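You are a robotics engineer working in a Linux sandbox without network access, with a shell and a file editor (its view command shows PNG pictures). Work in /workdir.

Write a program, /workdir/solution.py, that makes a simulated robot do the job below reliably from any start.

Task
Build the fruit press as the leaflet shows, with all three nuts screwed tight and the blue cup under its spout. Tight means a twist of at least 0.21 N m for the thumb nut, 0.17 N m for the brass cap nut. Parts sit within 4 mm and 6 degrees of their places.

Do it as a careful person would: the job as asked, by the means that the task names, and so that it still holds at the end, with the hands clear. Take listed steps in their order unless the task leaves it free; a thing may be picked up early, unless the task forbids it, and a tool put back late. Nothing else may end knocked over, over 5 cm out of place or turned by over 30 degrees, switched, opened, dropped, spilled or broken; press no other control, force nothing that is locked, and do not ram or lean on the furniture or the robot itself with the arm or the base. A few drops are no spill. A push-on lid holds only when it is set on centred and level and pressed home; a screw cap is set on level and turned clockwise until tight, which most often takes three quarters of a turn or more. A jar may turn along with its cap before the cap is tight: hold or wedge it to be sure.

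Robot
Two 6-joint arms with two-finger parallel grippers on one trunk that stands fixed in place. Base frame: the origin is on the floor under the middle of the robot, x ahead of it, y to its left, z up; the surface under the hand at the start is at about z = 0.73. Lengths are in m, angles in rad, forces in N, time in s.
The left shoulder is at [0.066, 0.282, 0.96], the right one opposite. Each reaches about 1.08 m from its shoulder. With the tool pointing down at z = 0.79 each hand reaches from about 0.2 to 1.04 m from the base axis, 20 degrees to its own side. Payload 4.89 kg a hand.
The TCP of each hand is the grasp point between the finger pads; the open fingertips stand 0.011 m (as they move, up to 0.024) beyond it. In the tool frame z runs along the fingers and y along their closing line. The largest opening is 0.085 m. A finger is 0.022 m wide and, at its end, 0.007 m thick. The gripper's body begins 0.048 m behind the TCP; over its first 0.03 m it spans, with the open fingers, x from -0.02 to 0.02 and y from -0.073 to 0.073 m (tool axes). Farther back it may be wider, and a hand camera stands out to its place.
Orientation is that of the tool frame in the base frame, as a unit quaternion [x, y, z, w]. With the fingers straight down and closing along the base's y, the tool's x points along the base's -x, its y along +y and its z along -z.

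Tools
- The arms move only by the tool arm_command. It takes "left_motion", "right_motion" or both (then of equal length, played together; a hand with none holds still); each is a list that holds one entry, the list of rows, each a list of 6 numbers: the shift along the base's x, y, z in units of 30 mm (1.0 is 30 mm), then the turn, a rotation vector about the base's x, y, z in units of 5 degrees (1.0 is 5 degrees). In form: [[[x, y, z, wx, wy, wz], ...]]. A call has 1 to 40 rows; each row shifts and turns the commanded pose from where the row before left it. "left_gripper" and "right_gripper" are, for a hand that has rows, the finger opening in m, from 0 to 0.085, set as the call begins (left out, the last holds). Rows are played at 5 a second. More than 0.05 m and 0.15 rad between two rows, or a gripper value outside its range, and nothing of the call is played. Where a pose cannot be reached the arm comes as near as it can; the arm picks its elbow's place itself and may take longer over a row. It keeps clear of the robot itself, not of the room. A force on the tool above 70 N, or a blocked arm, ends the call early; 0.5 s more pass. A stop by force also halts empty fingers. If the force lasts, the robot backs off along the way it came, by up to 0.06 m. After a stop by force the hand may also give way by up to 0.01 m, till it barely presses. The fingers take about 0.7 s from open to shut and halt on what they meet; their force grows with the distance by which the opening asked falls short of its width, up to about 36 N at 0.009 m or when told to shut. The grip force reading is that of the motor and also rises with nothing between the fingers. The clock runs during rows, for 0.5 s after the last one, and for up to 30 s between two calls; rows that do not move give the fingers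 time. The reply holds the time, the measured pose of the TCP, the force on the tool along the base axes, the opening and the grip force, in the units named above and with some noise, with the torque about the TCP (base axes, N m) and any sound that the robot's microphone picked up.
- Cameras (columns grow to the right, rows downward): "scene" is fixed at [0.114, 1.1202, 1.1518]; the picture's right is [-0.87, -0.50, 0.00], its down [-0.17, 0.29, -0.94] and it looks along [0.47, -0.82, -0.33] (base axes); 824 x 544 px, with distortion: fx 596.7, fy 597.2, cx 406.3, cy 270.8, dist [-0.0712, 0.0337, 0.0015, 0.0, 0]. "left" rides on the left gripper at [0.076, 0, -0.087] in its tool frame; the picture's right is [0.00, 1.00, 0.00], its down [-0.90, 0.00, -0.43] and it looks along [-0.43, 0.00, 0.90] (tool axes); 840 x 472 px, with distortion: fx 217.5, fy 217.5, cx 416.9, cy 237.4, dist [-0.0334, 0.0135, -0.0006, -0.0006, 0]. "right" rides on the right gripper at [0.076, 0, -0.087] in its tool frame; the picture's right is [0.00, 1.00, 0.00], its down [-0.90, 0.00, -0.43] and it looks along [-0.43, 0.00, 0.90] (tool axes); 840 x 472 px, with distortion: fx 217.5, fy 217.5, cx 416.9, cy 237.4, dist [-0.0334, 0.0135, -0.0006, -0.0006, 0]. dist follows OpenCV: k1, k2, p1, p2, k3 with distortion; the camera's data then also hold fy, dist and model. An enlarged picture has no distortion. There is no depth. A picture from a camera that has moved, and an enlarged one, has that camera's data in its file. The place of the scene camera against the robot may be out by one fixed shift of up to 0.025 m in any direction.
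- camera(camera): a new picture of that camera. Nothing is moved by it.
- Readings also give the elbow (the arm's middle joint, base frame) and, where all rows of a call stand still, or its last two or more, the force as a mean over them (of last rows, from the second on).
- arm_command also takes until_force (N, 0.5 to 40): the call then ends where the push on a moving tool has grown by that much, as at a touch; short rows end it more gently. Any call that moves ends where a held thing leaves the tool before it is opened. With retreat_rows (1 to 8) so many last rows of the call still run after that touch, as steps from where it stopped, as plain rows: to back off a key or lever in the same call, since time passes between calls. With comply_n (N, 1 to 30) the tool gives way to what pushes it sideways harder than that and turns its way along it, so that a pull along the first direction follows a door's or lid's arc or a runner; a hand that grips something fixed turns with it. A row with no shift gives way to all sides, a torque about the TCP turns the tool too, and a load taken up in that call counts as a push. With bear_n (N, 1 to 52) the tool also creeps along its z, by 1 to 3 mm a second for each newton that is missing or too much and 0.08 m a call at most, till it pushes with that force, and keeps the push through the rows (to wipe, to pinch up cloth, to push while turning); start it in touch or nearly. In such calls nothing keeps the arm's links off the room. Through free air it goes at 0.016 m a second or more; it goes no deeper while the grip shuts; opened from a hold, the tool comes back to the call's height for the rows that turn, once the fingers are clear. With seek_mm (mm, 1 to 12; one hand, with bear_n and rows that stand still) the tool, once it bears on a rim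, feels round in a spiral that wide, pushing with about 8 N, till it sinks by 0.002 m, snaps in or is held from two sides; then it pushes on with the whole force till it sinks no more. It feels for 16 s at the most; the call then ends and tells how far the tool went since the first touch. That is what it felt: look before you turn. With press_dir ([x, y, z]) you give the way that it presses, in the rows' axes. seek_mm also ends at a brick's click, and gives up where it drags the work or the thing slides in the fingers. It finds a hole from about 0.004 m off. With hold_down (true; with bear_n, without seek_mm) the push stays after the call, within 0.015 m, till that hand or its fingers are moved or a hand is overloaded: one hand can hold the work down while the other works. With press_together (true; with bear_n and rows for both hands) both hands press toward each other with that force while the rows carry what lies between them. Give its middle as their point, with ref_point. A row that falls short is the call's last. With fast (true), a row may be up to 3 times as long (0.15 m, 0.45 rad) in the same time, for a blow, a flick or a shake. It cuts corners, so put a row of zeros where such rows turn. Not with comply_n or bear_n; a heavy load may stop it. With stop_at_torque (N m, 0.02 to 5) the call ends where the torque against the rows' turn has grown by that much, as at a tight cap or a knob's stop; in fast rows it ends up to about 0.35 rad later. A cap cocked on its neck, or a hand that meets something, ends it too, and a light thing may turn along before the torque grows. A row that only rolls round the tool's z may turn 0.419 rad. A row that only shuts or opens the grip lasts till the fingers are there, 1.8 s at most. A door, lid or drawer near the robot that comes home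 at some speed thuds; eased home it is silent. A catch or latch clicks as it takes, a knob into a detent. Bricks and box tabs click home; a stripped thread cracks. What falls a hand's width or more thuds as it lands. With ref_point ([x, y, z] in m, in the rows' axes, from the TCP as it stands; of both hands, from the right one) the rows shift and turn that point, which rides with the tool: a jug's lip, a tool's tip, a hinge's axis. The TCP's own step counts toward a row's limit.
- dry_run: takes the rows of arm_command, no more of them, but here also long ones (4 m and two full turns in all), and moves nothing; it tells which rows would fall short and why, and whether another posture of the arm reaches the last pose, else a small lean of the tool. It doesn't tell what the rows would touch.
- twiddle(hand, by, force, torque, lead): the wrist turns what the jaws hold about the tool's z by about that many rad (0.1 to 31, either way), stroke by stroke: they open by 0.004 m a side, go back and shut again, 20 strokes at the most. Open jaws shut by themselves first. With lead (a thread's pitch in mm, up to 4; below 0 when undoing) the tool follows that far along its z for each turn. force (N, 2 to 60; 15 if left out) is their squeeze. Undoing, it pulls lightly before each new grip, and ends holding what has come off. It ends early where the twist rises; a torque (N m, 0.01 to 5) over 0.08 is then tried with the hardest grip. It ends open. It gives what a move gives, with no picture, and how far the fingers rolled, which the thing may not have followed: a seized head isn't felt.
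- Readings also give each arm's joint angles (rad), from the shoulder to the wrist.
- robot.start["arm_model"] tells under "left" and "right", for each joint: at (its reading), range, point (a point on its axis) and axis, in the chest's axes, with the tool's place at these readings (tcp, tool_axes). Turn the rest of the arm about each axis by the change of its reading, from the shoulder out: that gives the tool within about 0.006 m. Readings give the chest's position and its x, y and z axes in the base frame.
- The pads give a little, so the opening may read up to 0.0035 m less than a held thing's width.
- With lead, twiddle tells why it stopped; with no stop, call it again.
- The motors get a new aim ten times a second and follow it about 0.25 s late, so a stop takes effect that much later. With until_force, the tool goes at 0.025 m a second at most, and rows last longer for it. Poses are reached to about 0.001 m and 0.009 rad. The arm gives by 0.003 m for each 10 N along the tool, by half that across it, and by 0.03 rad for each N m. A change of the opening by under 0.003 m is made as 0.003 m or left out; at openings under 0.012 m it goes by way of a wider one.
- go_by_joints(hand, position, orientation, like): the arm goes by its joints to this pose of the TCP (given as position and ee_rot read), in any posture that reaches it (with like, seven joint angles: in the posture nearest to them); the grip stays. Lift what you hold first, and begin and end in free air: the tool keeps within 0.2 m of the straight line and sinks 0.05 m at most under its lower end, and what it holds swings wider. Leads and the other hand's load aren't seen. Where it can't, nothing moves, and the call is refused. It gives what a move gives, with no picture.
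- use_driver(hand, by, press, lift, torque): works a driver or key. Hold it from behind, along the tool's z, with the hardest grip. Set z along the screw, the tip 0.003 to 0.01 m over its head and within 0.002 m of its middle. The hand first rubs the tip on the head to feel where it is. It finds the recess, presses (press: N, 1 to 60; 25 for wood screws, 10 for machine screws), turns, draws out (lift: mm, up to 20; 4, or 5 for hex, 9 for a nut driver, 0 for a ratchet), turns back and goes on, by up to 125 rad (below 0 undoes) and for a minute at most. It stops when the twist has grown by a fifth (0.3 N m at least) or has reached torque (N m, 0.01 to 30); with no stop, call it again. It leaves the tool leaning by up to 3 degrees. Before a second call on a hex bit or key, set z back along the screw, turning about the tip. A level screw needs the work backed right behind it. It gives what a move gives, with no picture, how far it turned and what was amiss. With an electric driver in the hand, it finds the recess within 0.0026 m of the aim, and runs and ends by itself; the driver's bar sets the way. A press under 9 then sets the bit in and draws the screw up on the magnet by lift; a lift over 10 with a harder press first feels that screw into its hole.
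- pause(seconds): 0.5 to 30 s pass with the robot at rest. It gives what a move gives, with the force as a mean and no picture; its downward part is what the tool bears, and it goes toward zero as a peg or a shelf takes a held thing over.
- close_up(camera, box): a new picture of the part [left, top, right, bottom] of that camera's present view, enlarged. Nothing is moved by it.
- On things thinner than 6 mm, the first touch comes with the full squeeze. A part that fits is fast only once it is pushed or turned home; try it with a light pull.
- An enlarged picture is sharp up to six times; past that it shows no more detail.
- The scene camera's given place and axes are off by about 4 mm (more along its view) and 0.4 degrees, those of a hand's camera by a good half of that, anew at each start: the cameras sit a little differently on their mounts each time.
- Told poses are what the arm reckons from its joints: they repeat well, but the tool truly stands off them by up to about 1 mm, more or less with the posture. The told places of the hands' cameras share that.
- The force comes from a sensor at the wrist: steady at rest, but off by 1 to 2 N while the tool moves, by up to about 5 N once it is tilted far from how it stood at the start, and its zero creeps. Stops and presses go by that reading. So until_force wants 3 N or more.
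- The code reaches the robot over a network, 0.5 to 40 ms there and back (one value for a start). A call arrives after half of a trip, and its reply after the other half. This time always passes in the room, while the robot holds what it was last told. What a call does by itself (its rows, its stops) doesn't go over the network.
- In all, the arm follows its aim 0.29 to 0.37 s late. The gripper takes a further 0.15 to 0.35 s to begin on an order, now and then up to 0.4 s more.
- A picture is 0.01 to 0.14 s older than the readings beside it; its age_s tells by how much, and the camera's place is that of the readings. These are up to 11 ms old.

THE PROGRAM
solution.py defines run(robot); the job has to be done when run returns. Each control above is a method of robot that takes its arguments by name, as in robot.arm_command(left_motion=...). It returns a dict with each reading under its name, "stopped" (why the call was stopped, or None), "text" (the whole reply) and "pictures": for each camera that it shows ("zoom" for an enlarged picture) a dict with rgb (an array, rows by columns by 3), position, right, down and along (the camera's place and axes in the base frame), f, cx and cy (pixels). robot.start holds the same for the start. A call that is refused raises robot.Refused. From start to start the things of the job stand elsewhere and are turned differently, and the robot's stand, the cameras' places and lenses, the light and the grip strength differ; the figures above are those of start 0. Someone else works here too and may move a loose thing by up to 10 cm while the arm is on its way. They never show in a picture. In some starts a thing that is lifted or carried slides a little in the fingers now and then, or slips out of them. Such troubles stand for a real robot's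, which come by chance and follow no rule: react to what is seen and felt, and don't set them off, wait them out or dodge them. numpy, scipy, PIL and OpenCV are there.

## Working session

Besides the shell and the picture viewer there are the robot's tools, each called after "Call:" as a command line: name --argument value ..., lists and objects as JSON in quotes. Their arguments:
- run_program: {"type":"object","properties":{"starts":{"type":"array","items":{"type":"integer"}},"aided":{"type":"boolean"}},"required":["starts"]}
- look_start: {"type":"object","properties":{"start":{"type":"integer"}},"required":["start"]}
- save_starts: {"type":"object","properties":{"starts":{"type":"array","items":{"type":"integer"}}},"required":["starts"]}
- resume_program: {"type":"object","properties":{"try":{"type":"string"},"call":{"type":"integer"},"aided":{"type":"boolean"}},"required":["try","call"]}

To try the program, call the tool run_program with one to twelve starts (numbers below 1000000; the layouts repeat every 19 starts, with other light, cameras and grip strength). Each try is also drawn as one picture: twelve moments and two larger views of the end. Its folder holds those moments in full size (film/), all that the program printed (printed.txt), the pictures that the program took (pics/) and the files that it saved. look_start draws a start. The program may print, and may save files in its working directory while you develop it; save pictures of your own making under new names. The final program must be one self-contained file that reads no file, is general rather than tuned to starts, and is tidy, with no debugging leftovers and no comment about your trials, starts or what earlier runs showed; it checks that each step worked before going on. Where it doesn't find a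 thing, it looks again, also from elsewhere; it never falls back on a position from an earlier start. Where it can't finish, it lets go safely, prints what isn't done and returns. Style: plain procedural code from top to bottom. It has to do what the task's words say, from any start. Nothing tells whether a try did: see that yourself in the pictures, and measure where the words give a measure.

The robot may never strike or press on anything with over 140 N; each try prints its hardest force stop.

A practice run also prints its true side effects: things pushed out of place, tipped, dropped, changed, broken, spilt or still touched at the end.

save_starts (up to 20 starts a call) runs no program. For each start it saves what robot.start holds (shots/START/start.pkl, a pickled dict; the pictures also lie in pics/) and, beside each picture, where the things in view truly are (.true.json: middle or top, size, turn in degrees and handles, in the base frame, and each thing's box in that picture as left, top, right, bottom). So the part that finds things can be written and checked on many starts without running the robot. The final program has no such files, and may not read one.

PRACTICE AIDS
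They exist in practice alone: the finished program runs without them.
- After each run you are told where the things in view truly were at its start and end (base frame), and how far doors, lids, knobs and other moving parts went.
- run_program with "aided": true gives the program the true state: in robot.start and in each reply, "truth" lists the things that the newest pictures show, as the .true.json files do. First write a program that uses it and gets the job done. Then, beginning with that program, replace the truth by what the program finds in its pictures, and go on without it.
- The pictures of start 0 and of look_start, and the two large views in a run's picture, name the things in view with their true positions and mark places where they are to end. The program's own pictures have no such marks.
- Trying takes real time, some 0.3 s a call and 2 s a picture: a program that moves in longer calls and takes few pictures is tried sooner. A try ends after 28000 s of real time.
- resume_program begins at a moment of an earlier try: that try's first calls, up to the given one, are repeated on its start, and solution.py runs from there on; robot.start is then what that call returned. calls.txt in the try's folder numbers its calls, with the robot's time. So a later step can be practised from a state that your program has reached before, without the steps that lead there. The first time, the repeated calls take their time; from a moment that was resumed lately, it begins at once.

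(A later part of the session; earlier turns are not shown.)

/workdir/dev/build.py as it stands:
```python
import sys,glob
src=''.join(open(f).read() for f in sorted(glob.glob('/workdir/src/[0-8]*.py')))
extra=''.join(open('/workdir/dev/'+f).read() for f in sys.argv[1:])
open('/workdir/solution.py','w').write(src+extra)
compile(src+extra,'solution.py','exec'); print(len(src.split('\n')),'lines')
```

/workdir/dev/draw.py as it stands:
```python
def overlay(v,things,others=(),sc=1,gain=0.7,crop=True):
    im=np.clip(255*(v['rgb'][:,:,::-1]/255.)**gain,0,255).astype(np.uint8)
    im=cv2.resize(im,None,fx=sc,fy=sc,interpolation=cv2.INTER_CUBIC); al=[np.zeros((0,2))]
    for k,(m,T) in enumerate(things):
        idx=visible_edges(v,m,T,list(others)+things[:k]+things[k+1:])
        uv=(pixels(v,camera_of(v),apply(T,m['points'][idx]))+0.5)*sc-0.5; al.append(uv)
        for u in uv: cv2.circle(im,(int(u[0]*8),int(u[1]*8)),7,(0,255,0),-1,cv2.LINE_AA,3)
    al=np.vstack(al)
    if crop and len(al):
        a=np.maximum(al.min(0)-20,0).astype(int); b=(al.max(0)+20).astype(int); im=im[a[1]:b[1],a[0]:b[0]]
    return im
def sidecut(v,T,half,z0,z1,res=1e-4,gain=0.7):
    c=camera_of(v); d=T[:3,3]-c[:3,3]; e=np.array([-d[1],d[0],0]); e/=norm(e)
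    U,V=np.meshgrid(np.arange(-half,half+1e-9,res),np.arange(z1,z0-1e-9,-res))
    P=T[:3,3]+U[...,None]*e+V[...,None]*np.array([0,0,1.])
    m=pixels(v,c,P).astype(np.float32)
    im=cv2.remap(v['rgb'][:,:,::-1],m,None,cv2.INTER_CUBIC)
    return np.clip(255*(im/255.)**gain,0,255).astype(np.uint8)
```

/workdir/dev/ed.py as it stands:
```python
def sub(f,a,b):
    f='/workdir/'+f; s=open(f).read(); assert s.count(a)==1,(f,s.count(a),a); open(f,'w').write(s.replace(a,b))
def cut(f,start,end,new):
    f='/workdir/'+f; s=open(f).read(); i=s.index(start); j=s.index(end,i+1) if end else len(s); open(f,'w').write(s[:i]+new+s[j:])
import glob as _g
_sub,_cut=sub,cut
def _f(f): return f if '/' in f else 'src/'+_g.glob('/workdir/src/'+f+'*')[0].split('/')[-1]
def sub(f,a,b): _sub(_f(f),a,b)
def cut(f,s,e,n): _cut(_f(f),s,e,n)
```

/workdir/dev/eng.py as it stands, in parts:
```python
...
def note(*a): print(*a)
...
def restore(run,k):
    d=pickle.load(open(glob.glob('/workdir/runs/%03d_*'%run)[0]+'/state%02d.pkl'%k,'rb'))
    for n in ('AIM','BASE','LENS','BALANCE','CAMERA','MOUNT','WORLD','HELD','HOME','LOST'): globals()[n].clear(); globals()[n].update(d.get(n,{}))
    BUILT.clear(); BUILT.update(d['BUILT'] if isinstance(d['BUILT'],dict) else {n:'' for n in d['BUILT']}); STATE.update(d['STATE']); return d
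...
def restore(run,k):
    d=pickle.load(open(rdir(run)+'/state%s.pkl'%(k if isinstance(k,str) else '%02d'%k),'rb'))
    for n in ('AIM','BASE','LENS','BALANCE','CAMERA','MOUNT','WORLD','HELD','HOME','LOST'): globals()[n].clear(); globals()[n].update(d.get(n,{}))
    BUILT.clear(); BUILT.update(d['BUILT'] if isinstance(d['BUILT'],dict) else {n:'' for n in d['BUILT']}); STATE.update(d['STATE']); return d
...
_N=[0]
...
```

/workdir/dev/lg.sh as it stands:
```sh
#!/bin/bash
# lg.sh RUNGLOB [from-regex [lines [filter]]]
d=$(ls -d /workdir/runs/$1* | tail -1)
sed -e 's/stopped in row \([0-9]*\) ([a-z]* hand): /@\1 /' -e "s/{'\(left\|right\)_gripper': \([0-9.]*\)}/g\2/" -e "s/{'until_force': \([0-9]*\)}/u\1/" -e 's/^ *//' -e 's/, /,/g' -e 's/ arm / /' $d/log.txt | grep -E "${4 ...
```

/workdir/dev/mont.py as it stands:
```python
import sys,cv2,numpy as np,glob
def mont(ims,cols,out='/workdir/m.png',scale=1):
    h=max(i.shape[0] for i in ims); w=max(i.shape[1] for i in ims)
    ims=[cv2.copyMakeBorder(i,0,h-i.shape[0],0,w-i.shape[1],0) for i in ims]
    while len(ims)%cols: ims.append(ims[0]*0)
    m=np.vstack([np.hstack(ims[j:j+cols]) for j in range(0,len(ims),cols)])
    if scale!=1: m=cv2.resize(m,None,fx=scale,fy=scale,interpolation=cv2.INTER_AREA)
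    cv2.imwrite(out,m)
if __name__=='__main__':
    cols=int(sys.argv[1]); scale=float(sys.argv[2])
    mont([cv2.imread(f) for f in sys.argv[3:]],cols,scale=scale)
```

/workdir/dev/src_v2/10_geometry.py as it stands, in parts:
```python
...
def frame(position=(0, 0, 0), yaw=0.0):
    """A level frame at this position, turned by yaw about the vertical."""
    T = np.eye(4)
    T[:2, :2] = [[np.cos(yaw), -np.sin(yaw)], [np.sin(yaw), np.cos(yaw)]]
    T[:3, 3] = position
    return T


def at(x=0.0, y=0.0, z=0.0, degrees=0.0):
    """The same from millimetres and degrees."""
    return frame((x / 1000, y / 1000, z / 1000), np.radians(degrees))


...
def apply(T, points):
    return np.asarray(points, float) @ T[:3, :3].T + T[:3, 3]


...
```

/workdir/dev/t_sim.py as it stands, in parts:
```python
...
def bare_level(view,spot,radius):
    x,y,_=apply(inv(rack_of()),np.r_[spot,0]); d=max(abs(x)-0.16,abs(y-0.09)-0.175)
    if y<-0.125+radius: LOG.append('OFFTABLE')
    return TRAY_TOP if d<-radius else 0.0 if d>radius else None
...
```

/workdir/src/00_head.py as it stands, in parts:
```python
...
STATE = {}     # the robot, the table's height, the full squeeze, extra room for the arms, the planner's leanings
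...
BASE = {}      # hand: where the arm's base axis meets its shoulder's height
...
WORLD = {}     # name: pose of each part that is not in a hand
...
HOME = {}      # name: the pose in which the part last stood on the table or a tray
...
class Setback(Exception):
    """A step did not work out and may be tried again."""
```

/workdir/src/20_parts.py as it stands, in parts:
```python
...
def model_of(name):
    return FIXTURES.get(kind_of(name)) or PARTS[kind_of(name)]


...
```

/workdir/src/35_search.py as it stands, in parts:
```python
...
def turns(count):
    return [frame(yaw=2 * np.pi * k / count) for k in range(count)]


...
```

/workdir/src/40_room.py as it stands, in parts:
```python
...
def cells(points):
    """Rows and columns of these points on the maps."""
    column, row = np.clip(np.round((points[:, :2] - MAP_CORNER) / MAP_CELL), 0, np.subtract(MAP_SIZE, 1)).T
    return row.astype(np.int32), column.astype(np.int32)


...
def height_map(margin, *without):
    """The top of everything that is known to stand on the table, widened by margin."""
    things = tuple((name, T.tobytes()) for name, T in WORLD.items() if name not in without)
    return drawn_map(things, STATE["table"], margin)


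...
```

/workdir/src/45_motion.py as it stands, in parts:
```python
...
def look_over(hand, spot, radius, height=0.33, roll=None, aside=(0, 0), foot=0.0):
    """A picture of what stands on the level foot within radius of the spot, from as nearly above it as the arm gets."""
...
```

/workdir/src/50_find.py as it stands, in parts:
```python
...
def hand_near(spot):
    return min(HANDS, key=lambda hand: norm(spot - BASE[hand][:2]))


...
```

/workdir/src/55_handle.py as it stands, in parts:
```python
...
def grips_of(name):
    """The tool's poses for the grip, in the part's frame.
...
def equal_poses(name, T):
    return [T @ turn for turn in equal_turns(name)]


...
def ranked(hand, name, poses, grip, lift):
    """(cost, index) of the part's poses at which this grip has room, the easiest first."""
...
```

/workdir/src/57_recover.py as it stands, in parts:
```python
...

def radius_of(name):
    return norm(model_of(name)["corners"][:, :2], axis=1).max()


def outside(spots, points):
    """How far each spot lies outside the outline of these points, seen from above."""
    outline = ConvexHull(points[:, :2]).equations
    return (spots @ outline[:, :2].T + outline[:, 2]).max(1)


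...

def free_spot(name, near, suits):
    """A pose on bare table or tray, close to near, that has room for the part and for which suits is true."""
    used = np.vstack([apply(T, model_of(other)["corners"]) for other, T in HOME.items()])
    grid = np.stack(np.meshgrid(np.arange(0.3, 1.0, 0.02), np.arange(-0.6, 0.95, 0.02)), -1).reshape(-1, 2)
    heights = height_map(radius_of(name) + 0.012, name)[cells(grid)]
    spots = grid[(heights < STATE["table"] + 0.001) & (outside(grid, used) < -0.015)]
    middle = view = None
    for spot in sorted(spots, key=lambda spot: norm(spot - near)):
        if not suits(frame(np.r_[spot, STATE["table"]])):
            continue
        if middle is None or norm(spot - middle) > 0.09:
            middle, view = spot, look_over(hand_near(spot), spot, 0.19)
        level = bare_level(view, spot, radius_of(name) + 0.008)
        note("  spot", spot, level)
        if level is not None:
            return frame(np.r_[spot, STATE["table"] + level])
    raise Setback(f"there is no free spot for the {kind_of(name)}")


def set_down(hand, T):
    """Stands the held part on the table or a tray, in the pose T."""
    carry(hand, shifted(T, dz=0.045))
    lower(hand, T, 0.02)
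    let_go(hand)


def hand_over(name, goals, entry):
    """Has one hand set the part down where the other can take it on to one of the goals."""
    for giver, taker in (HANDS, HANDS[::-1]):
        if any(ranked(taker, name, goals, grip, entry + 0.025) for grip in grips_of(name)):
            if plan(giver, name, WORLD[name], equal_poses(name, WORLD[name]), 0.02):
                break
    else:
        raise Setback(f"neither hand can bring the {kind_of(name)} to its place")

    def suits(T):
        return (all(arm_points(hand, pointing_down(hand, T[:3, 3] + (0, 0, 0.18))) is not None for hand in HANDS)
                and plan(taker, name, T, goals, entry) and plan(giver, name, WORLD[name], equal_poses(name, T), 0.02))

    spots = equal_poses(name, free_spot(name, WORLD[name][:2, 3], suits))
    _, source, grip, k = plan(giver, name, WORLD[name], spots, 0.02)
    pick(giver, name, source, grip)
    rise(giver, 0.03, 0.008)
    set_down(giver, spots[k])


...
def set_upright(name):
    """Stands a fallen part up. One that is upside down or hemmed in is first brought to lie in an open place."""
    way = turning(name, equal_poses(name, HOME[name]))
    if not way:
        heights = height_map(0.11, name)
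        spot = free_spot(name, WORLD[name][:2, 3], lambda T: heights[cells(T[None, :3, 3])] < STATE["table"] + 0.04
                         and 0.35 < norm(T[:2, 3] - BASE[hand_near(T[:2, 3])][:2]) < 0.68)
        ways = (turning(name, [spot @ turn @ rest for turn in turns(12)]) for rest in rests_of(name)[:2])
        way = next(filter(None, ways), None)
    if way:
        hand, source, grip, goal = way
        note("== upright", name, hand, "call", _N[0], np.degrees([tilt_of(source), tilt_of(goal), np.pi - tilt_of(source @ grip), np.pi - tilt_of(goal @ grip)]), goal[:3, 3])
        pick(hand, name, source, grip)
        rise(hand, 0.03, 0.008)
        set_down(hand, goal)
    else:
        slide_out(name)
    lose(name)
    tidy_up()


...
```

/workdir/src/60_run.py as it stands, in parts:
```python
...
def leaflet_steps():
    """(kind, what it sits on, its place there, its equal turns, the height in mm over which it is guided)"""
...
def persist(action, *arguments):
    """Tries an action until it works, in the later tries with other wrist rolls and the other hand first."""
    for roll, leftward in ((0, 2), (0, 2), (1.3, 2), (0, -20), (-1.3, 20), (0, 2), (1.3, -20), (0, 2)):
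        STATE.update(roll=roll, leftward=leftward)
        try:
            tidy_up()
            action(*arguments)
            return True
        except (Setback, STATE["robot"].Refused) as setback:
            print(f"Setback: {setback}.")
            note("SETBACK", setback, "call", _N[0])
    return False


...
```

```bash
cd /workdir/dev; W=200 ./lg.sh 042 "STEP 16" 40 '^[^#]' | grep -vE "^(levelled|at grip|hold|support|down)"; D=$(ls -d ../runs/042*); ls $D/pics | tail -3; python mont.py 1 1.2 $D/pics/$(ls $D/pics | grep png | tail -1)
```

```text
STEP 16 after call 529 real 637
== thumb nut 1 left call 529 rolls -0.07 0.0
measured thumb nut 1 [0.8 -2.0 -1.2 | -0.6 0.3 -0.0] 0.47 z 3.75
measured thumb nut 1 [-1.1 0.7 -1.0 | 1.4 1.8 0.0] 0.55 z 220.66
nut True [-0.2 -0.3 -0.1 | 0.0 0.0 -9.8]
STEP 17 after call 551 real 996
== thumb nut 0 right call 551 rolls -0.0 -0.0
measured thumb nut 0 [-0.5 -0.1 0.8 | -0.5 1.4 0.0] 0.48 z 5.79
measured thumb nut 0 [-0.0 0.9 -2.6 | 0.2 0.6 -0.0] 0.57 z 219.78
nut True [-0.2 0.1 -0.4 | 0.0 0.0 -8.5]
STEP 18 after call 576 real 1404
spot [0.52 0.3 ] None
spot [0.54 0.32] None
spot [0.52 0.32] None
spot [0.54 0.34] None
spot [0.52 0.34] None
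SETBACK there is no free spot for the handwheel call 580
spot [0.52 0.3 ] None
spot [0.54 0.32] None
spot [0.52 0.32] None
spot [0.54 0.34] None
spot [0.52 0.34] None
SETBACK there is no free spot for the handwheel call 582
spot [0.52 0.3 ] None
spot [0.54 0.32] None
spot [0.52 0.32] None
spot [0.54 0.34] None
spot [0.52 0.34] None
SETBACK there is no free spot for the handwheel call 584
647_zoom.png
649_zoom.json
649_zoom.png
```

View /workdir/m.png

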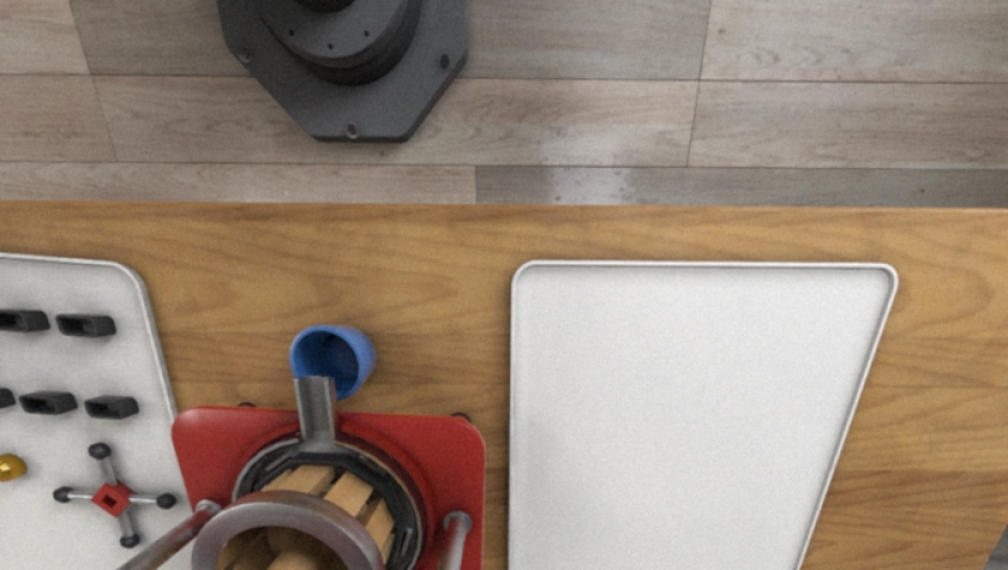

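```bash
cd /workdir/dev; cat > /tmp/a.py <<'E'
import sys; sys.path.insert(0,'/workdir/dev')
from eng import *
restore('042',18); STATE.update(roll=0,leftward=2); name='handwheel'
step=leaflet_steps()[18]; entry=step[4]/1000; goals=[WORLD[step[1]]@step[2]@t for t in turns(4)]
used=np.vstack([apply(T,model_of(o)['corners']) for o,T in HOME.items()])
H=height_map(0.05,name); H2=height_map(0.07,name)
ys=np.arange(-0.42,0.45,0.02)
print('    ',''.join('%d'%(abs(y)*10) if abs(round(y*100))%10==0 else ' ' for y in ys))
for x in np.arange(0.44,0.92,0.02):
    s=''
    for y in ys:
        T=frame((x,y,0.735)); c=cells(T[None,:3,3])
        if H[c][0]>0.731: s+='#'; continue
        L=any(ranked('left',name,equal_poses(name,T@at(degrees=a)),g,0.035) for g in grips_of(name) for a in (0,45)); R=any(ranked('right',name,equal_poses(name,T@at(degrees=a)),g,0.045) for g in grips_of(name) for a in (0,45))
        ch='B' if L and R else 'l' if L else 'r' if R else '.'
        if ch=='B': ch='B' if outside(np.array([[x,y]]),used)[0]<-0.015 else 'b' if outside(np.array([[x,y]]),used)[0]<0.015 else 'o'
        s+=ch
    print('%.2f'%x,s)
print(WORLD[name][:3,3],WORLD['cap nut'][:3,3])
for n in ('crossbar','thumb nut 0','thumb nut 1','plunger','hoop'):
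    WORLD.pop(n); print('without',n,[any(ranked('left',k,equal_poses(k,WORLD[k]),g,0.035) for g in grips_of(k)) for k in ('handwheel','cap nut')])
E
python /tmp/a.py
```

```text
      3    2    1    0    0    1    2    3    4  
0.44 roooooooooooooooooooooooooooooooooooooooooll
0.46 roooo############oooooooooooooooooooooooolll
0.48 rrooo#################bbbbb#####bbbbbbbbblll
0.50 rroo##################bbbb#######bbbbbbbllll
0.52 rrro##################BBBB#######BBBBBBBllll
0.54 rrrro###############################BBBlllll
0.56 rrrr#################################lBlllll
0.58 rrrr##################################llllll
0.60 rrrr##################################llllll
0.62 rrrrr#################################llllll
0.64 rrrrrrrBB#############################llllll
0.66 rrrrrrrrB######rrrrr##################llllll
0.68 rrrrrrrrr######rrrrr##################llllll
0.70 rrrrrrrrrr####rrrrrr##################llllll
0.72 rrrrrrrrrrrrrrrrrrrr##################llllll
0.74 rrrrrrrrrrrrrrrrrrrr##################llllll
0.76 rrrrrrrrrrrrrrrrrrrr##################llllll
0.78 rrrrrrrrrrrrrrrrrrrrr################.llllll
0.80 rrrrrrrrrrrrrrrrrrrrrr##############..llllll
0.82 rrrrrrrrrrrrrrrrrrrrrrrrr.....##############
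0.84 rrrrrrrrrrrrrrrrrrrrrrrrll....##############
0.86 rrrrrrrrrrrrrrrrrrrrrr..llllll##############
0.88 rrrrrrrrrrrrrrrrrrrr.....llll.##############
0.90 rrrrrrrrrrrrrrrrrr.........ll.##############
[ 0.68455733 -0.08873192  0.73498706] [ 0.65198736 -0.18309082  0.73498706]
without crossbar [False, False]
without thumb nut 0 [False, True]
without thumb nut 1 [False, True]
without plunger [False, True]
without hoop [False, True]
```

```bash
cd /workdir/dev; python - <<'E'
from ed import *
cut('57_recover','def radius_of(name)','def outside(','')
cut('57_recover','def free_spot(','def set_down(','''def free_spot(near, radius, suits):
    """A frame on bare table or tray, close to near, that has this much room round it and for which suits is true."""
    used = np.vstack([apply(T, model_of(name)["corners"]) for name, T in HOME.items()])
    grid = np.array(list(product(np.arange(0.3, 1.0, 0.015), np.arange(-0.6, 0.95, 0.015))))
    heights = height_map(radius + 0.008)[cells(grid)]
    spots = sorted(grid[(heights < STATE["table"] + 0.001) & (outside(grid, used) < 0.015)],
                   key=lambda spot: norm(spot - near))
    middle = view = None
    for share, spot in product((1, 0.7), spots):
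        if suits(frame(np.r_[spot, STATE["table"]])):
            if middle is None or norm(spot - middle) > 0.09:
                middle, view = spot, look_over(hand_near(spot), spot, 0.19)
            level = bare_level(view, spot, share * radius)
            note("  spot", spot, level)
            if level is not None:
                return frame(np.r_[spot, STATE["table"] + level])
    raise Setback("there is no free spot to set a part down")


''')
sub('57_recover','''    spots = equal_poses(name, free_spot(name, WORLD[name][:2, 3], suits))
''','''    radius = max(0.03, norm(model_of(name)["corners"][:, :2], axis=1).max())
    spots = equal_poses(name, free_spot(WORLD[name][:2, 3], radius, suits))
''')
sub('57_recover','''        heights = height_map(0.11, name)
        spot = free_spot(name, WORLD[name][:2, 3], lambda T: heights[cells(T[None, :3, 3])] < STATE["table"] + 0.04
                         and 0.35 < norm(T[:2, 3] - BASE[hand_near(T[:2, 3])][:2]) < 0.68)
''','''        heights, radius = height_map(0.11, name), max(0.03, np.ptp(model_of(name)["corners"], axis=0).max() / 2)
        spot = free_spot(WORLD[name][:2, 3], radius, lambda T: heights[cells(T[None, :3, 3])] < STATE["table"] + 0.04
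                         and 0.35 < norm(T[:2, 3] - BASE[hand_near(T[:2, 3])][:2]) < 0.68)
''')
sub('60_run','''        except (Setback, STATE["robot"].Refused) as setback:
            print(f"Setback: {setback}.")
            note("SETBACK", setback, "call", _N[0])
''','''        except Exception as setback:
            print(f"Setback: {setback}.")
            note("SETBACK", setback if isinstance(setback, Setback) else "BUG " + _tb.format_exc(), "call", _N[0])
''')
sub('60_run','''        except (Setback, STATE["robot"].Refused) as setback:
''','''        except Exception as setback:
''')
sub('dev/eng.py','_N=[0]\n','_N=[0]\nimport traceback as _tb\n')
E
grep -n radius_of ../src/*; (timeout 560 python t_sim.py 16 3 0 1 2 3 4 5 6 7 8 9 > /tmp/sim_a.txt 2>&1 &
timeout 560 python t_sim.py 16 3 10 11 12 13 14 15 16 17 18 > /tmp/sim_b.txt 2>&1; wait); cat /tmp/sim_a.txt /tmp/sim_b.txt | grep -E "relay|!|GIVE|Err" | sed 's/\((relay)\)\{3,\}/(relay+)/g' | cut -c1-200
```

```text
1.0  thu:l  thu:r (relay)(relay)OFFTABLE(relay)(relay) han:l (relay) cap:l  cup True rows 693 5s
1.1  thu:l  thu:r (relay) han:l (relay) cap:l  cup True rows 633 4s
1.2  thu:l  thu:l (relay) han:l (relay) cap:l  cup True rows 638 4s
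2.0  thu:l (relay+) thu:l (relay+)OFFTABLE(relay)OFFTABLE(relay+)OFFTABLE(relay) han:l  cap:l  cup True rows 917 10s
2.1  thu:l  thu:l (relay+) han:l  cap:l  cup True rows 503 3s
2.2  thu:l  thu:l (relay+) han:l  cap:l  cup True rows 495 3s
5.0  thu:l  thu:l (relay) han:l  cap:l  cup True rows 496 3s
5.1  thu:l  thu:l (relay+)OFFTABLE(relay+)OFFTABLE(relay)OFFTABLE(relay)OFFTABLE(relay) han:l  cap:l  cup True rows 744 5s
5.2  thu:l  thu:l (relay) han:l  cap:l  cup True rows 507 3s
6.0  thu:l  thu:r (relay) han:l (relay) cap:l  cup True rows 618 4s
6.1  thu:l  thu:l (relay) han:l  cap:l  cup True rows 497 3s
6.2  thu:l  thu:r (relay) han:l  cap:l  cup True rows 493 3s
9.0  thu:l  thu:l (relay+) han:l  cap:l  cup True rows 486 5s
9.1  thu:l  thu:l (relay+) han:l  cap:l  cup True rows 522 4s
9.2  thu:l  thu:l (relay)(relay) han:l  cap:l  cup True rows 477 2s
```

```bash
cd /workdir/dev; echo '{"always":["cap nut","thumb nut 0","stave 0"],"names":["stave 9","stave 5","plunger","cup","crossbar","hoop","handwheel","pan","floor"],"count":3}' > cfg.json; python build.py hooks.py x_rec.py
```

```text
1772 lines
```

Call:
run_program --starts '[0,4,13,20,22,30]'

```text
start 0: the program ran to its end; ended at 1540 s after 447 calls; force stops 0; side effects: none; picture: runs/043_start0/film.png
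truly, at the start (base frame, m): fruit press stand middle [0.53, 0.254, 0.846], turned -170.0 degrees; tasting cup middle [0.414, 0.433, 0.762], turned -89.0 degrees; juice pan middle [0.608, 0.619, 0.746], turned -89.0 degrees; basket floor middle [0.438, 0.636, 0.745], turned -89.0 degrees; wooden stave middle [0.444, 0.071, 0.779], turned -99.0 degrees; wooden stave middle [0.435, 0.015, 0.779], turned -99.0 degrees; wooden stave middle [0.425, -0.04, 0.779], turned -99.0 degrees; wooden stave middle [0.416, -0.095, 0.779], turned -99.0 degrees; wooden stave middle [0.407, -0.15, 0.779], turned -99.0 degrees; wooden stave middle [0.513, 0.059, 0.779], turned -99.0 degrees; wooden stave middle [0.504, 0.004, 0.779], turned -99.0 degrees; wooden stave middle [0.494, -0.051, 0.779], turned -99.0 degrees; wooden stave middle [0.485, -0.106, 0.779], turned -99.0 degrees; wooden stave middle [0.476, -0.162, 0.779], turned -99.0 degrees; basket hoop middle [0.513, 0.461, 0.745], turned -89.0 degrees; press plunger middle [0.655, 0.457, 0.78], turned -89.0 degrees
truly, at the end (base frame, m): fruit press stand middle [0.53, 0.254, 0.846], turned -170.0 degrees; tasting cup middle [0.414, 0.433, 0.762], turned -89.0 degrees; juice pan middle [0.608, 0.619, 0.746], turned -89.0 degrees; basket floor middle [0.438, 0.636, 0.745], turned -89.0 degrees; wooden stave middle [0.444, 0.07, 0.779], turned -99.0 degrees; wooden stave middle [0.435, 0.015, 0.779], turned -99.0 degrees; wooden stave middle [0.425, -0.04, 0.779], turned -99.0 degrees; wooden stave middle [0.416, -0.095, 0.779], turned -99.0 degrees; wooden stave middle [0.537, -0.044, 0.747], turned 11.0 degrees; wooden stave middle [0.513, 0.059, 0.779], turned -99.0 degrees; wooden stave middle [0.504, 0.004,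 0.779], turned -99.0 degrees; wooden stave middle [0.495, -0.052, 0.779], turned -99.0 degrees; wooden stave middle [0.486, -0.107, 0.779], turned -100.0 degrees; wooden stave middle [0.529, 0.025, 0.747], turned 11.0 degrees; basket hoop middle [0.513, 0.461, 0.745], turned -89.0 degrees; press plunger middle [0.656, 0.457, 0.78], turned 161.0 degrees

start 4: the program ran to its end; ended at 931 s after 271 calls; force stops 0; side effects: none; picture: runs/043_start4/film.png
truly, at the start (base frame, m): fruit press stand middle [0.55, 0.244, 0.846], turned -91.0 degrees; tasting cup middle [0.399, 0.499, 0.762], turned 143.0 degrees; juice pan middle [0.612, 0.633, 0.746], turned -90.0 degrees; basket floor middle [0.442, 0.653, 0.745], turned -90.0 degrees; wooden stave middle [0.42, 0.047, 0.779], turned -90.0 degrees; wooden stave middle [0.42, -0.009, 0.779], turned -90.0 degrees; wooden stave middle [0.42, -0.065, 0.779], turned -90.0 degrees; wooden stave middle [0.42, -0.121, 0.779], turned -90.0 degrees; wooden stave middle [0.42, -0.177, 0.779], turned -90.0 degrees; wooden stave middle [0.49, 0.047, 0.779], turned -90.0 degrees; wooden stave middle [0.49, -0.009, 0.779], turned -90.0 degrees; wooden stave middle [0.49, -0.065, 0.779], turned -90.0 degrees; wooden stave middle [0.49, -0.121, 0.779], turned -90.0 degrees; wooden stave middle [0.49, -0.177, 0.779], turned -90.0 degrees; basket hoop middle [0.515, 0.477, 0.745], turned -90.0 degrees; press plunger middle [0.655, 0.49, 0.78], turned -2.0 degrees
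truly, at the end (base frame, m): fruit press stand middle [0.55, 0.244, 0.846], turned -91.0 degrees; tasting cup middle [0.399, 0.499, 0.762], turned 143.0 degrees; juice pan middle [0.625, 0.639, 0.748], turned -90.0 degrees; basket floor middle [0.442, 0.653, 0.745], turned -90.0 degrees; wooden stave middle [0.42, 0.047, 0.779], turned -90.0 degrees; wooden stave middle [0.42, -0.009, 0.779], turned -90.0 degrees; wooden stave middle [0.42, -0.065, 0.779], turned -90.0 degrees; wooden stave middle [0.42, -0.121, 0.779], turned -90.0 degrees; wooden stave middle [0.42, -0.177, 0.779], turned -90.0 degrees; wooden stave middle [0.49, 0.047, 0.779], turned -90.0 degrees; wooden stave middle [0.491, -0.008, 0.779], turned -86.0 degrees; wooden stave middle [0.49, -0.065, 0.779], turned -90.0 degrees; wooden stave middle [0.49, -0.121, 0.779], turned -90.0 degrees; wooden stave middle [0.523, 0.045, 0.739], turned 155.0 degrees; basket hoop middle [0.515, 0.477, 0.745], turned -90.0 degrees; press plunger middle [0.655, 0.49, 0.78], turned -2.0 degrees

start 13: the program ran to its end; ended at 731 s after 249 calls; force stops 0; side effects: none; picture: runs/043_start13/film.png
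truly, at the start (base frame, m): fruit press stand middle [0.523, 0.27, 0.846], turned -170.0 degrees; tasting cup middle [0.404, 0.473, 0.762], turned -89.0 degrees; juice pan middle [0.597, 0.66, 0.746], turned -89.0 degrees; basket floor middle [0.427, 0.677, 0.745], turned -89.0 degrees; wooden stave middle [0.419, 0.001, 0.779], turned -90.0 degrees; wooden stave middle [0.419, -0.055, 0.779], turned -90.0 degrees; wooden stave middle [0.419, -0.111, 0.779], turned -90.0 degrees; wooden stave middle [0.419, -0.167, 0.779], turned -90.0 degrees; wooden stave middle [0.419, -0.223, 0.779], turned -90.0 degrees; wooden stave middle [0.489, 0.001, 0.779], turned -90.0 degrees; wooden stave middle [0.489, -0.055, 0.779], turned -90.0 degrees; wooden stave middle [0.489, -0.111, 0.779], turned -90.0 degrees; wooden stave middle [0.489, -0.167, 0.779], turned -90.0 degrees; wooden stave middle [0.489, -0.223, 0.779], turned -90.0 degrees; basket hoop middle [0.503, 0.502, 0.745], turned -89.0 degrees; press plunger middle [0.65, 0.51, 0.78], turned -95.0 degrees
truly, at the end (base frame, m): fruit press stand middle [0.523, 0.27, 0.846], turned -170.0 degrees; tasting cup middle [0.404, 0.473, 0.762], turned -89.0 degrees; juice pan middle [0.598, 0.66, 0.746], turned -89.0 degrees; basket floor middle [0.427, 0.677, 0.745], turned -89.0 degrees; wooden stave middle [0.419, 0.001, 0.779], turned -90.0 degrees; wooden stave middle [0.419, -0.055, 0.779], turned -90.0 degrees; wooden stave middle [0.419, -0.111, 0.779], turned -90.0 degrees; wooden stave middle [0.419, -0.167, 0.779], turned -90.0 degrees; wooden stave middle [0.459, -0.076, 0.739], turned 178.0 degrees; wooden stave middle [0.489, 0.001, 0.779], turned -90.0 degrees; wooden stave middle [0.489, -0.055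, 0.779], turned -90.0 degrees; wooden stave middle [0.487, -0.111, 0.779], turned -92.0 degrees; wooden stave middle [0.489, -0.167, 0.779], turned -90.0 degrees; wooden stave middle [0.51, -0.119, 0.777], turned -92.0 degrees; basket hoop middle [0.503, 0.502, 0.745], turned -89.0 degrees; press plunger middle [0.558, 0.513, 0.772], turned -140.0 degrees

start 20: the program ran to its end; ended at 838 s after 268 calls; force stops 0; side effects: press stave on the floor; picture: runs/043_start20/film.png
truly, at the start (base frame, m): fruit press stand middle [0.671, 0.154, 0.846], turned -92.0 degrees; tasting cup middle [0.515, 0.35, 0.762], turned -90.0 degrees; juice pan middle [0.712, 0.533, 0.746], turned -90.0 degrees; basket floor middle [0.542, 0.553, 0.745], turned -90.0 degrees; wooden stave middle [0.521, -0.053, 0.779], turned -94.0 degrees; wooden stave middle [0.518, -0.109, 0.779], turned -94.0 degrees; wooden stave middle [0.514, -0.165, 0.779], turned -94.0 degrees; wooden stave middle [0.51, -0.22, 0.779], turned -94.0 degrees; wooden stave middle [0.507, -0.276, 0.779], turned -94.0 degrees; wooden stave middle [0.591, -0.057, 0.779], turned -94.0 degrees; wooden stave middle [0.588, -0.113, 0.779], turned -94.0 degrees; wooden stave middle [0.584, -0.169, 0.779], turned -94.0 degrees; wooden stave middle [0.58, -0.225, 0.779], turned -94.0 degrees; wooden stave middle [0.577, -0.281, 0.779], turned -94.0 degrees; basket hoop middle [0.615, 0.377, 0.745], turned -90.0 degrees; press plunger middle [0.757, 0.37, 0.78], turned -90.0 degrees
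truly, at the end (base frame, m): fruit press stand middle [0.671, 0.154, 0.846], turned -92.0 degrees; tasting cup middle [0.515, 0.35, 0.762], turned -90.0 degrees; juice pan middle [0.712, 0.533, 0.746], turned -90.0 degrees; basket floor middle [0.542, 0.553, 0.745], turned -90.0 degrees; wooden stave middle [0.401, -0.206, 0.004], turned -67.0 degrees; wooden stave middle [0.519, -0.108, 0.779], turned -94.0 degrees; wooden stave middle [0.514, -0.164, 0.779], turned -96.0 degrees; wooden stave middle [0.51, -0.22, 0.779], turned -94.0 degrees; wooden stave middle [0.54, -0.208, 0.764], turned 91.0 degrees; wooden stave middle [0.592, -0.057, 0.779], turned -94.0 degrees; wooden stave middle [0.588, -0.113, 0.779], turned -94.0 degrees; wooden stave middle [0.585, -0.169, 0.779], turned -94.0 degrees; wooden stave middle [0.581, -0.225, 0.779], turned -94.0 degrees; wooden stave middle [0.567, -0.197, 0.747], turned -89.0 degrees; basket hoop middle [0.615, 0.377, 0.745], turned -90.0 degrees; press plunger middle [0.757, 0.37, 0.78], turned -90.0 degrees

start 22: the program ran to its end; ended at 2019 s after 656 calls; force stops 0; side effects: none; picture: runs/043_start22/film.png
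truly, at the start (base frame, m): fruit press stand middle [0.455, 0.154, 0.846], turned 165.0 degrees; tasting cup middle [0.347, 0.357, 0.762], turned -93.0 degrees; juice pan middle [0.554, 0.528, 0.746], turned -93.0 degrees; basket floor middle [0.386, 0.558, 0.745], turned -93.0 degrees; wooden stave middle [0.364, -0.073, 0.779], turned -86.0 degrees; wooden stave middle [0.368, -0.129, 0.779], turned -86.0 degrees; wooden stave middle [0.372, -0.185, 0.779], turned -86.0 degrees; wooden stave middle [0.376, -0.241, 0.779], turned -86.0 degrees; wooden stave middle [0.38, -0.297, 0.779], turned -86.0 degrees; wooden stave middle [0.433, -0.068, 0.779], turned -86.0 degrees; wooden stave middle [0.437, -0.124, 0.779], turned -86.0 degrees; wooden stave middle [0.442, -0.18, 0.779], turned -86.0 degrees; wooden stave middle [0.446, -0.236, 0.779], turned -86.0 degrees; wooden stave middle [0.45, -0.292, 0.779], turned -86.0 degrees; basket hoop middle [0.448, 0.378, 0.745], turned -93.0 degrees; press plunger middle [0.59, 0.362, 0.78], turned -93.0 degrees
truly, at the end (base frame, m): fruit press stand middle [0.454, 0.154, 0.846], turned 165.0 degrees; tasting cup middle [0.45, 0.38, 0.762], turned -91.0 degrees; juice pan middle [0.554, 0.528, 0.746], turned -93.0 degrees; basket floor middle [0.386, 0.558, 0.745], turned -93.0 degrees; wooden stave middle [0.364, -0.073, 0.779], turned -86.0 degrees; wooden stave middle [0.368, -0.129, 0.779], turned -86.0 degrees; wooden stave middle [0.372, -0.185, 0.779], turned -86.0 degrees; wooden stave middle [0.376, -0.241, 0.779], turned -86.0 degrees; wooden stave middle [0.38, -0.297, 0.779], turned -86.0 degrees; wooden stave middle [0.433, -0.068, 0.779], turned -86.0 degrees; wooden stave middle [0.437, -0.124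, 0.779], turned -86.0 degrees; wooden stave middle [0.442, -0.18, 0.779], turned -86.0 degrees; wooden stave middle [0.446, -0.236, 0.779], turned -86.0 degrees; wooden stave middle [0.469, 0.042, 0.734], turned -10.0 degrees; basket hoop middle [0.448, 0.376, 0.745], turned -93.0 degrees; press plunger middle [0.59, 0.362, 0.78], turned -93.0 degrees

start 30: the program ran to its end; ended at 1662 s after 513 calls; force stops 0; side effects: none; picture: runs/043_start30/film.png
truly, at the start (base frame, m): fruit press stand middle [0.544, 0.188, 0.846], turned -16.0 degrees; tasting cup middle [0.398, 0.485, 0.762], turned -119.0 degrees; juice pan middle [0.613, 0.586, 0.746], turned -92.0 degrees; basket floor middle [0.443, 0.612, 0.745], turned -92.0 degrees; wooden stave middle [0.42, -0.003, 0.779], turned -90.0 degrees; wooden stave middle [0.42, -0.059, 0.779], turned -90.0 degrees; wooden stave middle [0.42, -0.115, 0.779], turned -90.0 degrees; wooden stave middle [0.42, -0.171, 0.779], turned -90.0 degrees; wooden stave middle [0.42, -0.227, 0.779], turned -90.0 degrees; wooden stave middle [0.49, -0.003, 0.779], turned -90.0 degrees; wooden stave middle [0.49, -0.059, 0.779], turned -90.0 degrees; wooden stave middle [0.49, -0.115, 0.779], turned -90.0 degrees; wooden stave middle [0.49, -0.171, 0.779], turned -90.0 degrees; wooden stave middle [0.49, -0.227, 0.779], turned -90.0 degrees; basket hoop middle [0.51, 0.433, 0.745], turned -92.0 degrees; press plunger middle [0.661, 0.418, 0.78], turned 84.0 degrees
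truly, at the end (base frame, m): fruit press stand middle [0.544, 0.188, 0.846], turned -16.0 degrees; tasting cup middle [0.506, 0.423, 0.762], turned 142.0 degrees; juice pan middle [0.613, 0.586, 0.746], turned -92.0 degrees; basket floor middle [0.443, 0.612, 0.745], turned -92.0 degrees; wooden stave middle [0.42, -0.003, 0.779], turned -90.0 degrees; wooden stave middle [0.42, -0.059, 0.779], turned -90.0 degrees; wooden stave middle [0.42, -0.115, 0.779], turned -90.0 degrees; wooden stave middle [0.42, -0.171, 0.779], turned -90.0 degrees; wooden stave middle [0.42, -0.227, 0.779], turned -90.0 degrees; wooden stave middle [0.49, -0.003, 0.779], turned -90.0 degrees; wooden stave middle [0.49, -0.059, 0.779], turned -89.0 degrees; wooden stave middle [0.49, -0.115, 0.779], turned -90.0 degrees; wooden stave middle [0.49, -0.171, 0.779], turned -90.0 degrees; wooden stave middle [0.493, 0.095, 0.734], turned -159.0 degrees; basket hoop middle [0.511, 0.427, 0.745], turned -82.0 degrees; press plunger middle [0.661, 0.418, 0.78], turned 84.0 degrees
```

```bash
cd /workdir/dev; for s in 0 4 13; do echo "=== $s"; grep -E "^(DROPPED|RESULT|SETBACK|==|  found again|  identified|FAIL)" ../runs/043_start$s/log.txt | sed -e 's/  */ /g' | cut -c1-130; done
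```

```text
=== 0
DROPPED cap nut [ 0.58 -0.02] call 54 real 108
 identified cap nut 0.54 t134 0.41 t60 0.35 t81
 found again cap nut [578.52 -63.31 754.54] 133.76
SETBACK there is no room to take up the fallen cap nut call 71
SETBACK there is no room to take up the fallen cap nut call 75
SETBACK there is no room to take up the fallen cap nut call 79
RESULT cap nut False
FAIL Traceback (most recent call last):
DROPPED stave 0 [ 0.51 -0.03] call 91 real 256
 identified stave 0 0.80 t90 0.80 t90 0.53 t90
 found again stave 0 [542.25 67.17 747.1 ] 90.16
SETBACK there is no room to take up the fallen stave call 111
SETBACK there is no room to take up the fallen stave call 117
SETBACK there is no room to take up the fallen stave call 123
RESULT stave 0 False
DROPPED floor [0.5 0.53] call 135 real 460
 identified floor 0.46 t15
 found again floor [494.89 535.21 750.56] 15.34
== home floor left call 148
RESULT floor True
DROPPED stave 5 [ 0.52 -0.1 ] call 177 real 562
 identified stave 5 0.86 t90 0.86 t90 0.18 t111
 found again stave 5 [ 5.4086e+02 -5.0000e-01 7.4726e+02] 90.45
== slide stave 5 right call 194 [ 0. -100. 0.] 0.0
 identified stave 5 0.85 t90 0.85 t90 0.34 t90
 found again stave 5 [ 5.3858e+02 -1.8000e-01 7.4747e+02] 90.35
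== slide stave 5 right call 216 [ 0. -100. 0.] 0.0
 identified stave 5 0.80 t90 0.80 t90 0.35 t90
 found again stave 5 [536.83 -88.6 746.21] 89.61
== slide stave 5 right call 238 [ 0. -100. 0.] 0.0
 identified stave 5 0.81 t90 0.81 t90
 found again stave 5 [536.63 -88.06 746.76] 89.62
== slide stave 5 right call 260 [ 0. -100. 0.] 0.0
 identified stave 5 0.77 t90 0.77 t90
 found again stave 5 [ 5.3702e+02 -2.3000e-01 7.4687e+02] 89.88
SETBACK still not home call 278
== slide stave 5 right call 282 [ 0. -100. 0.] 0.0
 identified stave 5 0.82 t90 0.82 t90
 found again stave 5 [533.99 -88.39 747.17] 89.9
== slide stave 5 right call 304 [ 10. -100. 0.] 0.0
 identified stave 5 0.87 t90 0.87 t90
 found again stave 5 [ 5.3277e+02 -3.0000e-02 7.4710e+02] 90.22
== slide stave 5 right call 326 [ 10. -100. 0.] 14.32
 identified stave 5 0.82 t90 0.82 t90 0.37 t90
 found again stave 5 [ 5.4453e+02 -3.4000e-01 7.4699e+02] 90.2
== slide stave 5 right call 348 [10. 10. 0.] 0.0
 identified stave 5 0.86 t90 0.85 t90 0.29 t90
 found again stave 5 [533.57 -87.65 746.64] 89.79
SETBACK still not home call 366
== slide stave 5 right call 370 [ 0. -100. 0.] 0.0
 identified stave 5 0.87 t90 0.87 t90 0.29 t89
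 found again stave 5 [535.46 -87.68 746.38] 89.51
SETBACK there is no room to take up the fallen stave call 392
RESULT stave 5 False
DROPPED plunger [0.53 0.36] call 405 real 2096
 identified plunger 0.54 t92 0.15 t132
 found again plunger [518.53 374.57 771.73] 92.23
== upright plunger left call 418 [92.23 0. 55.86 36.38] [0.66 0.46 0.73]
 identified plunger 0.61 t0 0.11 t112 0.00 t114
 found again plunger [656.47 457.15 734.44] 0.12
RESULT plunger True
=== 4
DROPPED cap nut [ 0.61 -0.16] call 54 real 121
 identified cap nut 0.57 t2 0.37 t179 0.36 t87
 found again cap nut [ 610.52 -160.52 734.68] 1.58
== home cap nut left call 67
RESULT cap nut True
DROPPED thumb nut 0 [ 0.58 -0.04] call 97 real 311
 identified thumb nut 0 0.55 t179 0.36 t2 0.30 t52
 found again thumb nut 0 [611.15 -82.54 755.94] 179.42
== upright thumb nut 0 left call 114 [179.42 90. 55.54 34.97] [0.53 0.71 0.75]
 identified thumb nut 0 0.55 t88 0.33 t91 0.26 t40
 found again thumb nut 0 [529.98 707.84 749.12] 88.34
SETBACK there is no free spot to set a part down call 143
SETBACK there is no free spot to set a part down call 143
SETBACK there is no free spot to set a part down call 143
RESULT thumb nut 0 False
DROPPED stave 0 [0.54 0.14] call 156 real 678
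 identified stave 0 0.81 t90 0.80 t90
 found again stave 0 [505.67 5.82 740.66] 90.4
SETBACK there is no free spot to set a part down call 169
SETBACK there is no free spot to set a part down call 169
SETBACK there is no free spot to set a part down call 169
RESULT stave 0 False
DROPPED pan [0.64 0.64] call 181 real 837
SETBACK the pan is nowhere to be seen call 270
RESULT pan False
FAIL Traceback (most recent call last):
FAIL Traceback (most recent call last):
=== 13
DROPPED cap nut [ 0.55 -0.12] call 54 real 99
 identified cap nut 0.61 t1 0.36 t179 0.30 t92
 found again cap nut [ 551.34 -119.21 734.42] 0.89
== home cap nut left call 67
RESULT cap nut True
FAIL Traceback (most recent call last):
DROPPED stave 0 [ 0.53 -0.12] call 102 real 295
 identified stave 0 0.38 t90 0.37 t90 0.13 t19
 identified stave 0 0.29 t90 0.29 t90 0.24 t90
 found again stave 0 [ 464.19 -281.86 733.67] 90.01
== upright stave 0 right call 144 [8.999e+01 9.000e+01 4.730e+00 1.000e-02] [ 0.66 -0.22 0.74]
SETBACK the stave needs another grip call 149
SETBACK there is no room to take up the fallen stave call 154
SETBACK there is no room to take up the fallen stave call 158
RESULT stave 0 False
FAIL Traceback (most recent call last):
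DROPPED stave 5 [ 0.48 -0.14] call 182 real 788
 identified stave 5 0.86 t90 0.86 t90 0.13 t20
 found again stave 5 [ 458.04 -118.48 739.57] 90.09
SETBACK there is no room to take up the fallen stave call 199
SETBACK there is no room to take up the fallen stave call 203
SETBACK there is no room to take up the fallen stave call 207
RESULT stave 5 False
DROPPED pan [0.59 0.62] call 220 real 971
 identified pan 0.55 t6 0.00 t10 0.00 t14
 found again pan [587.39 624.52 742.91] 6.08
== home pan left call 233
RESULT pan True
```

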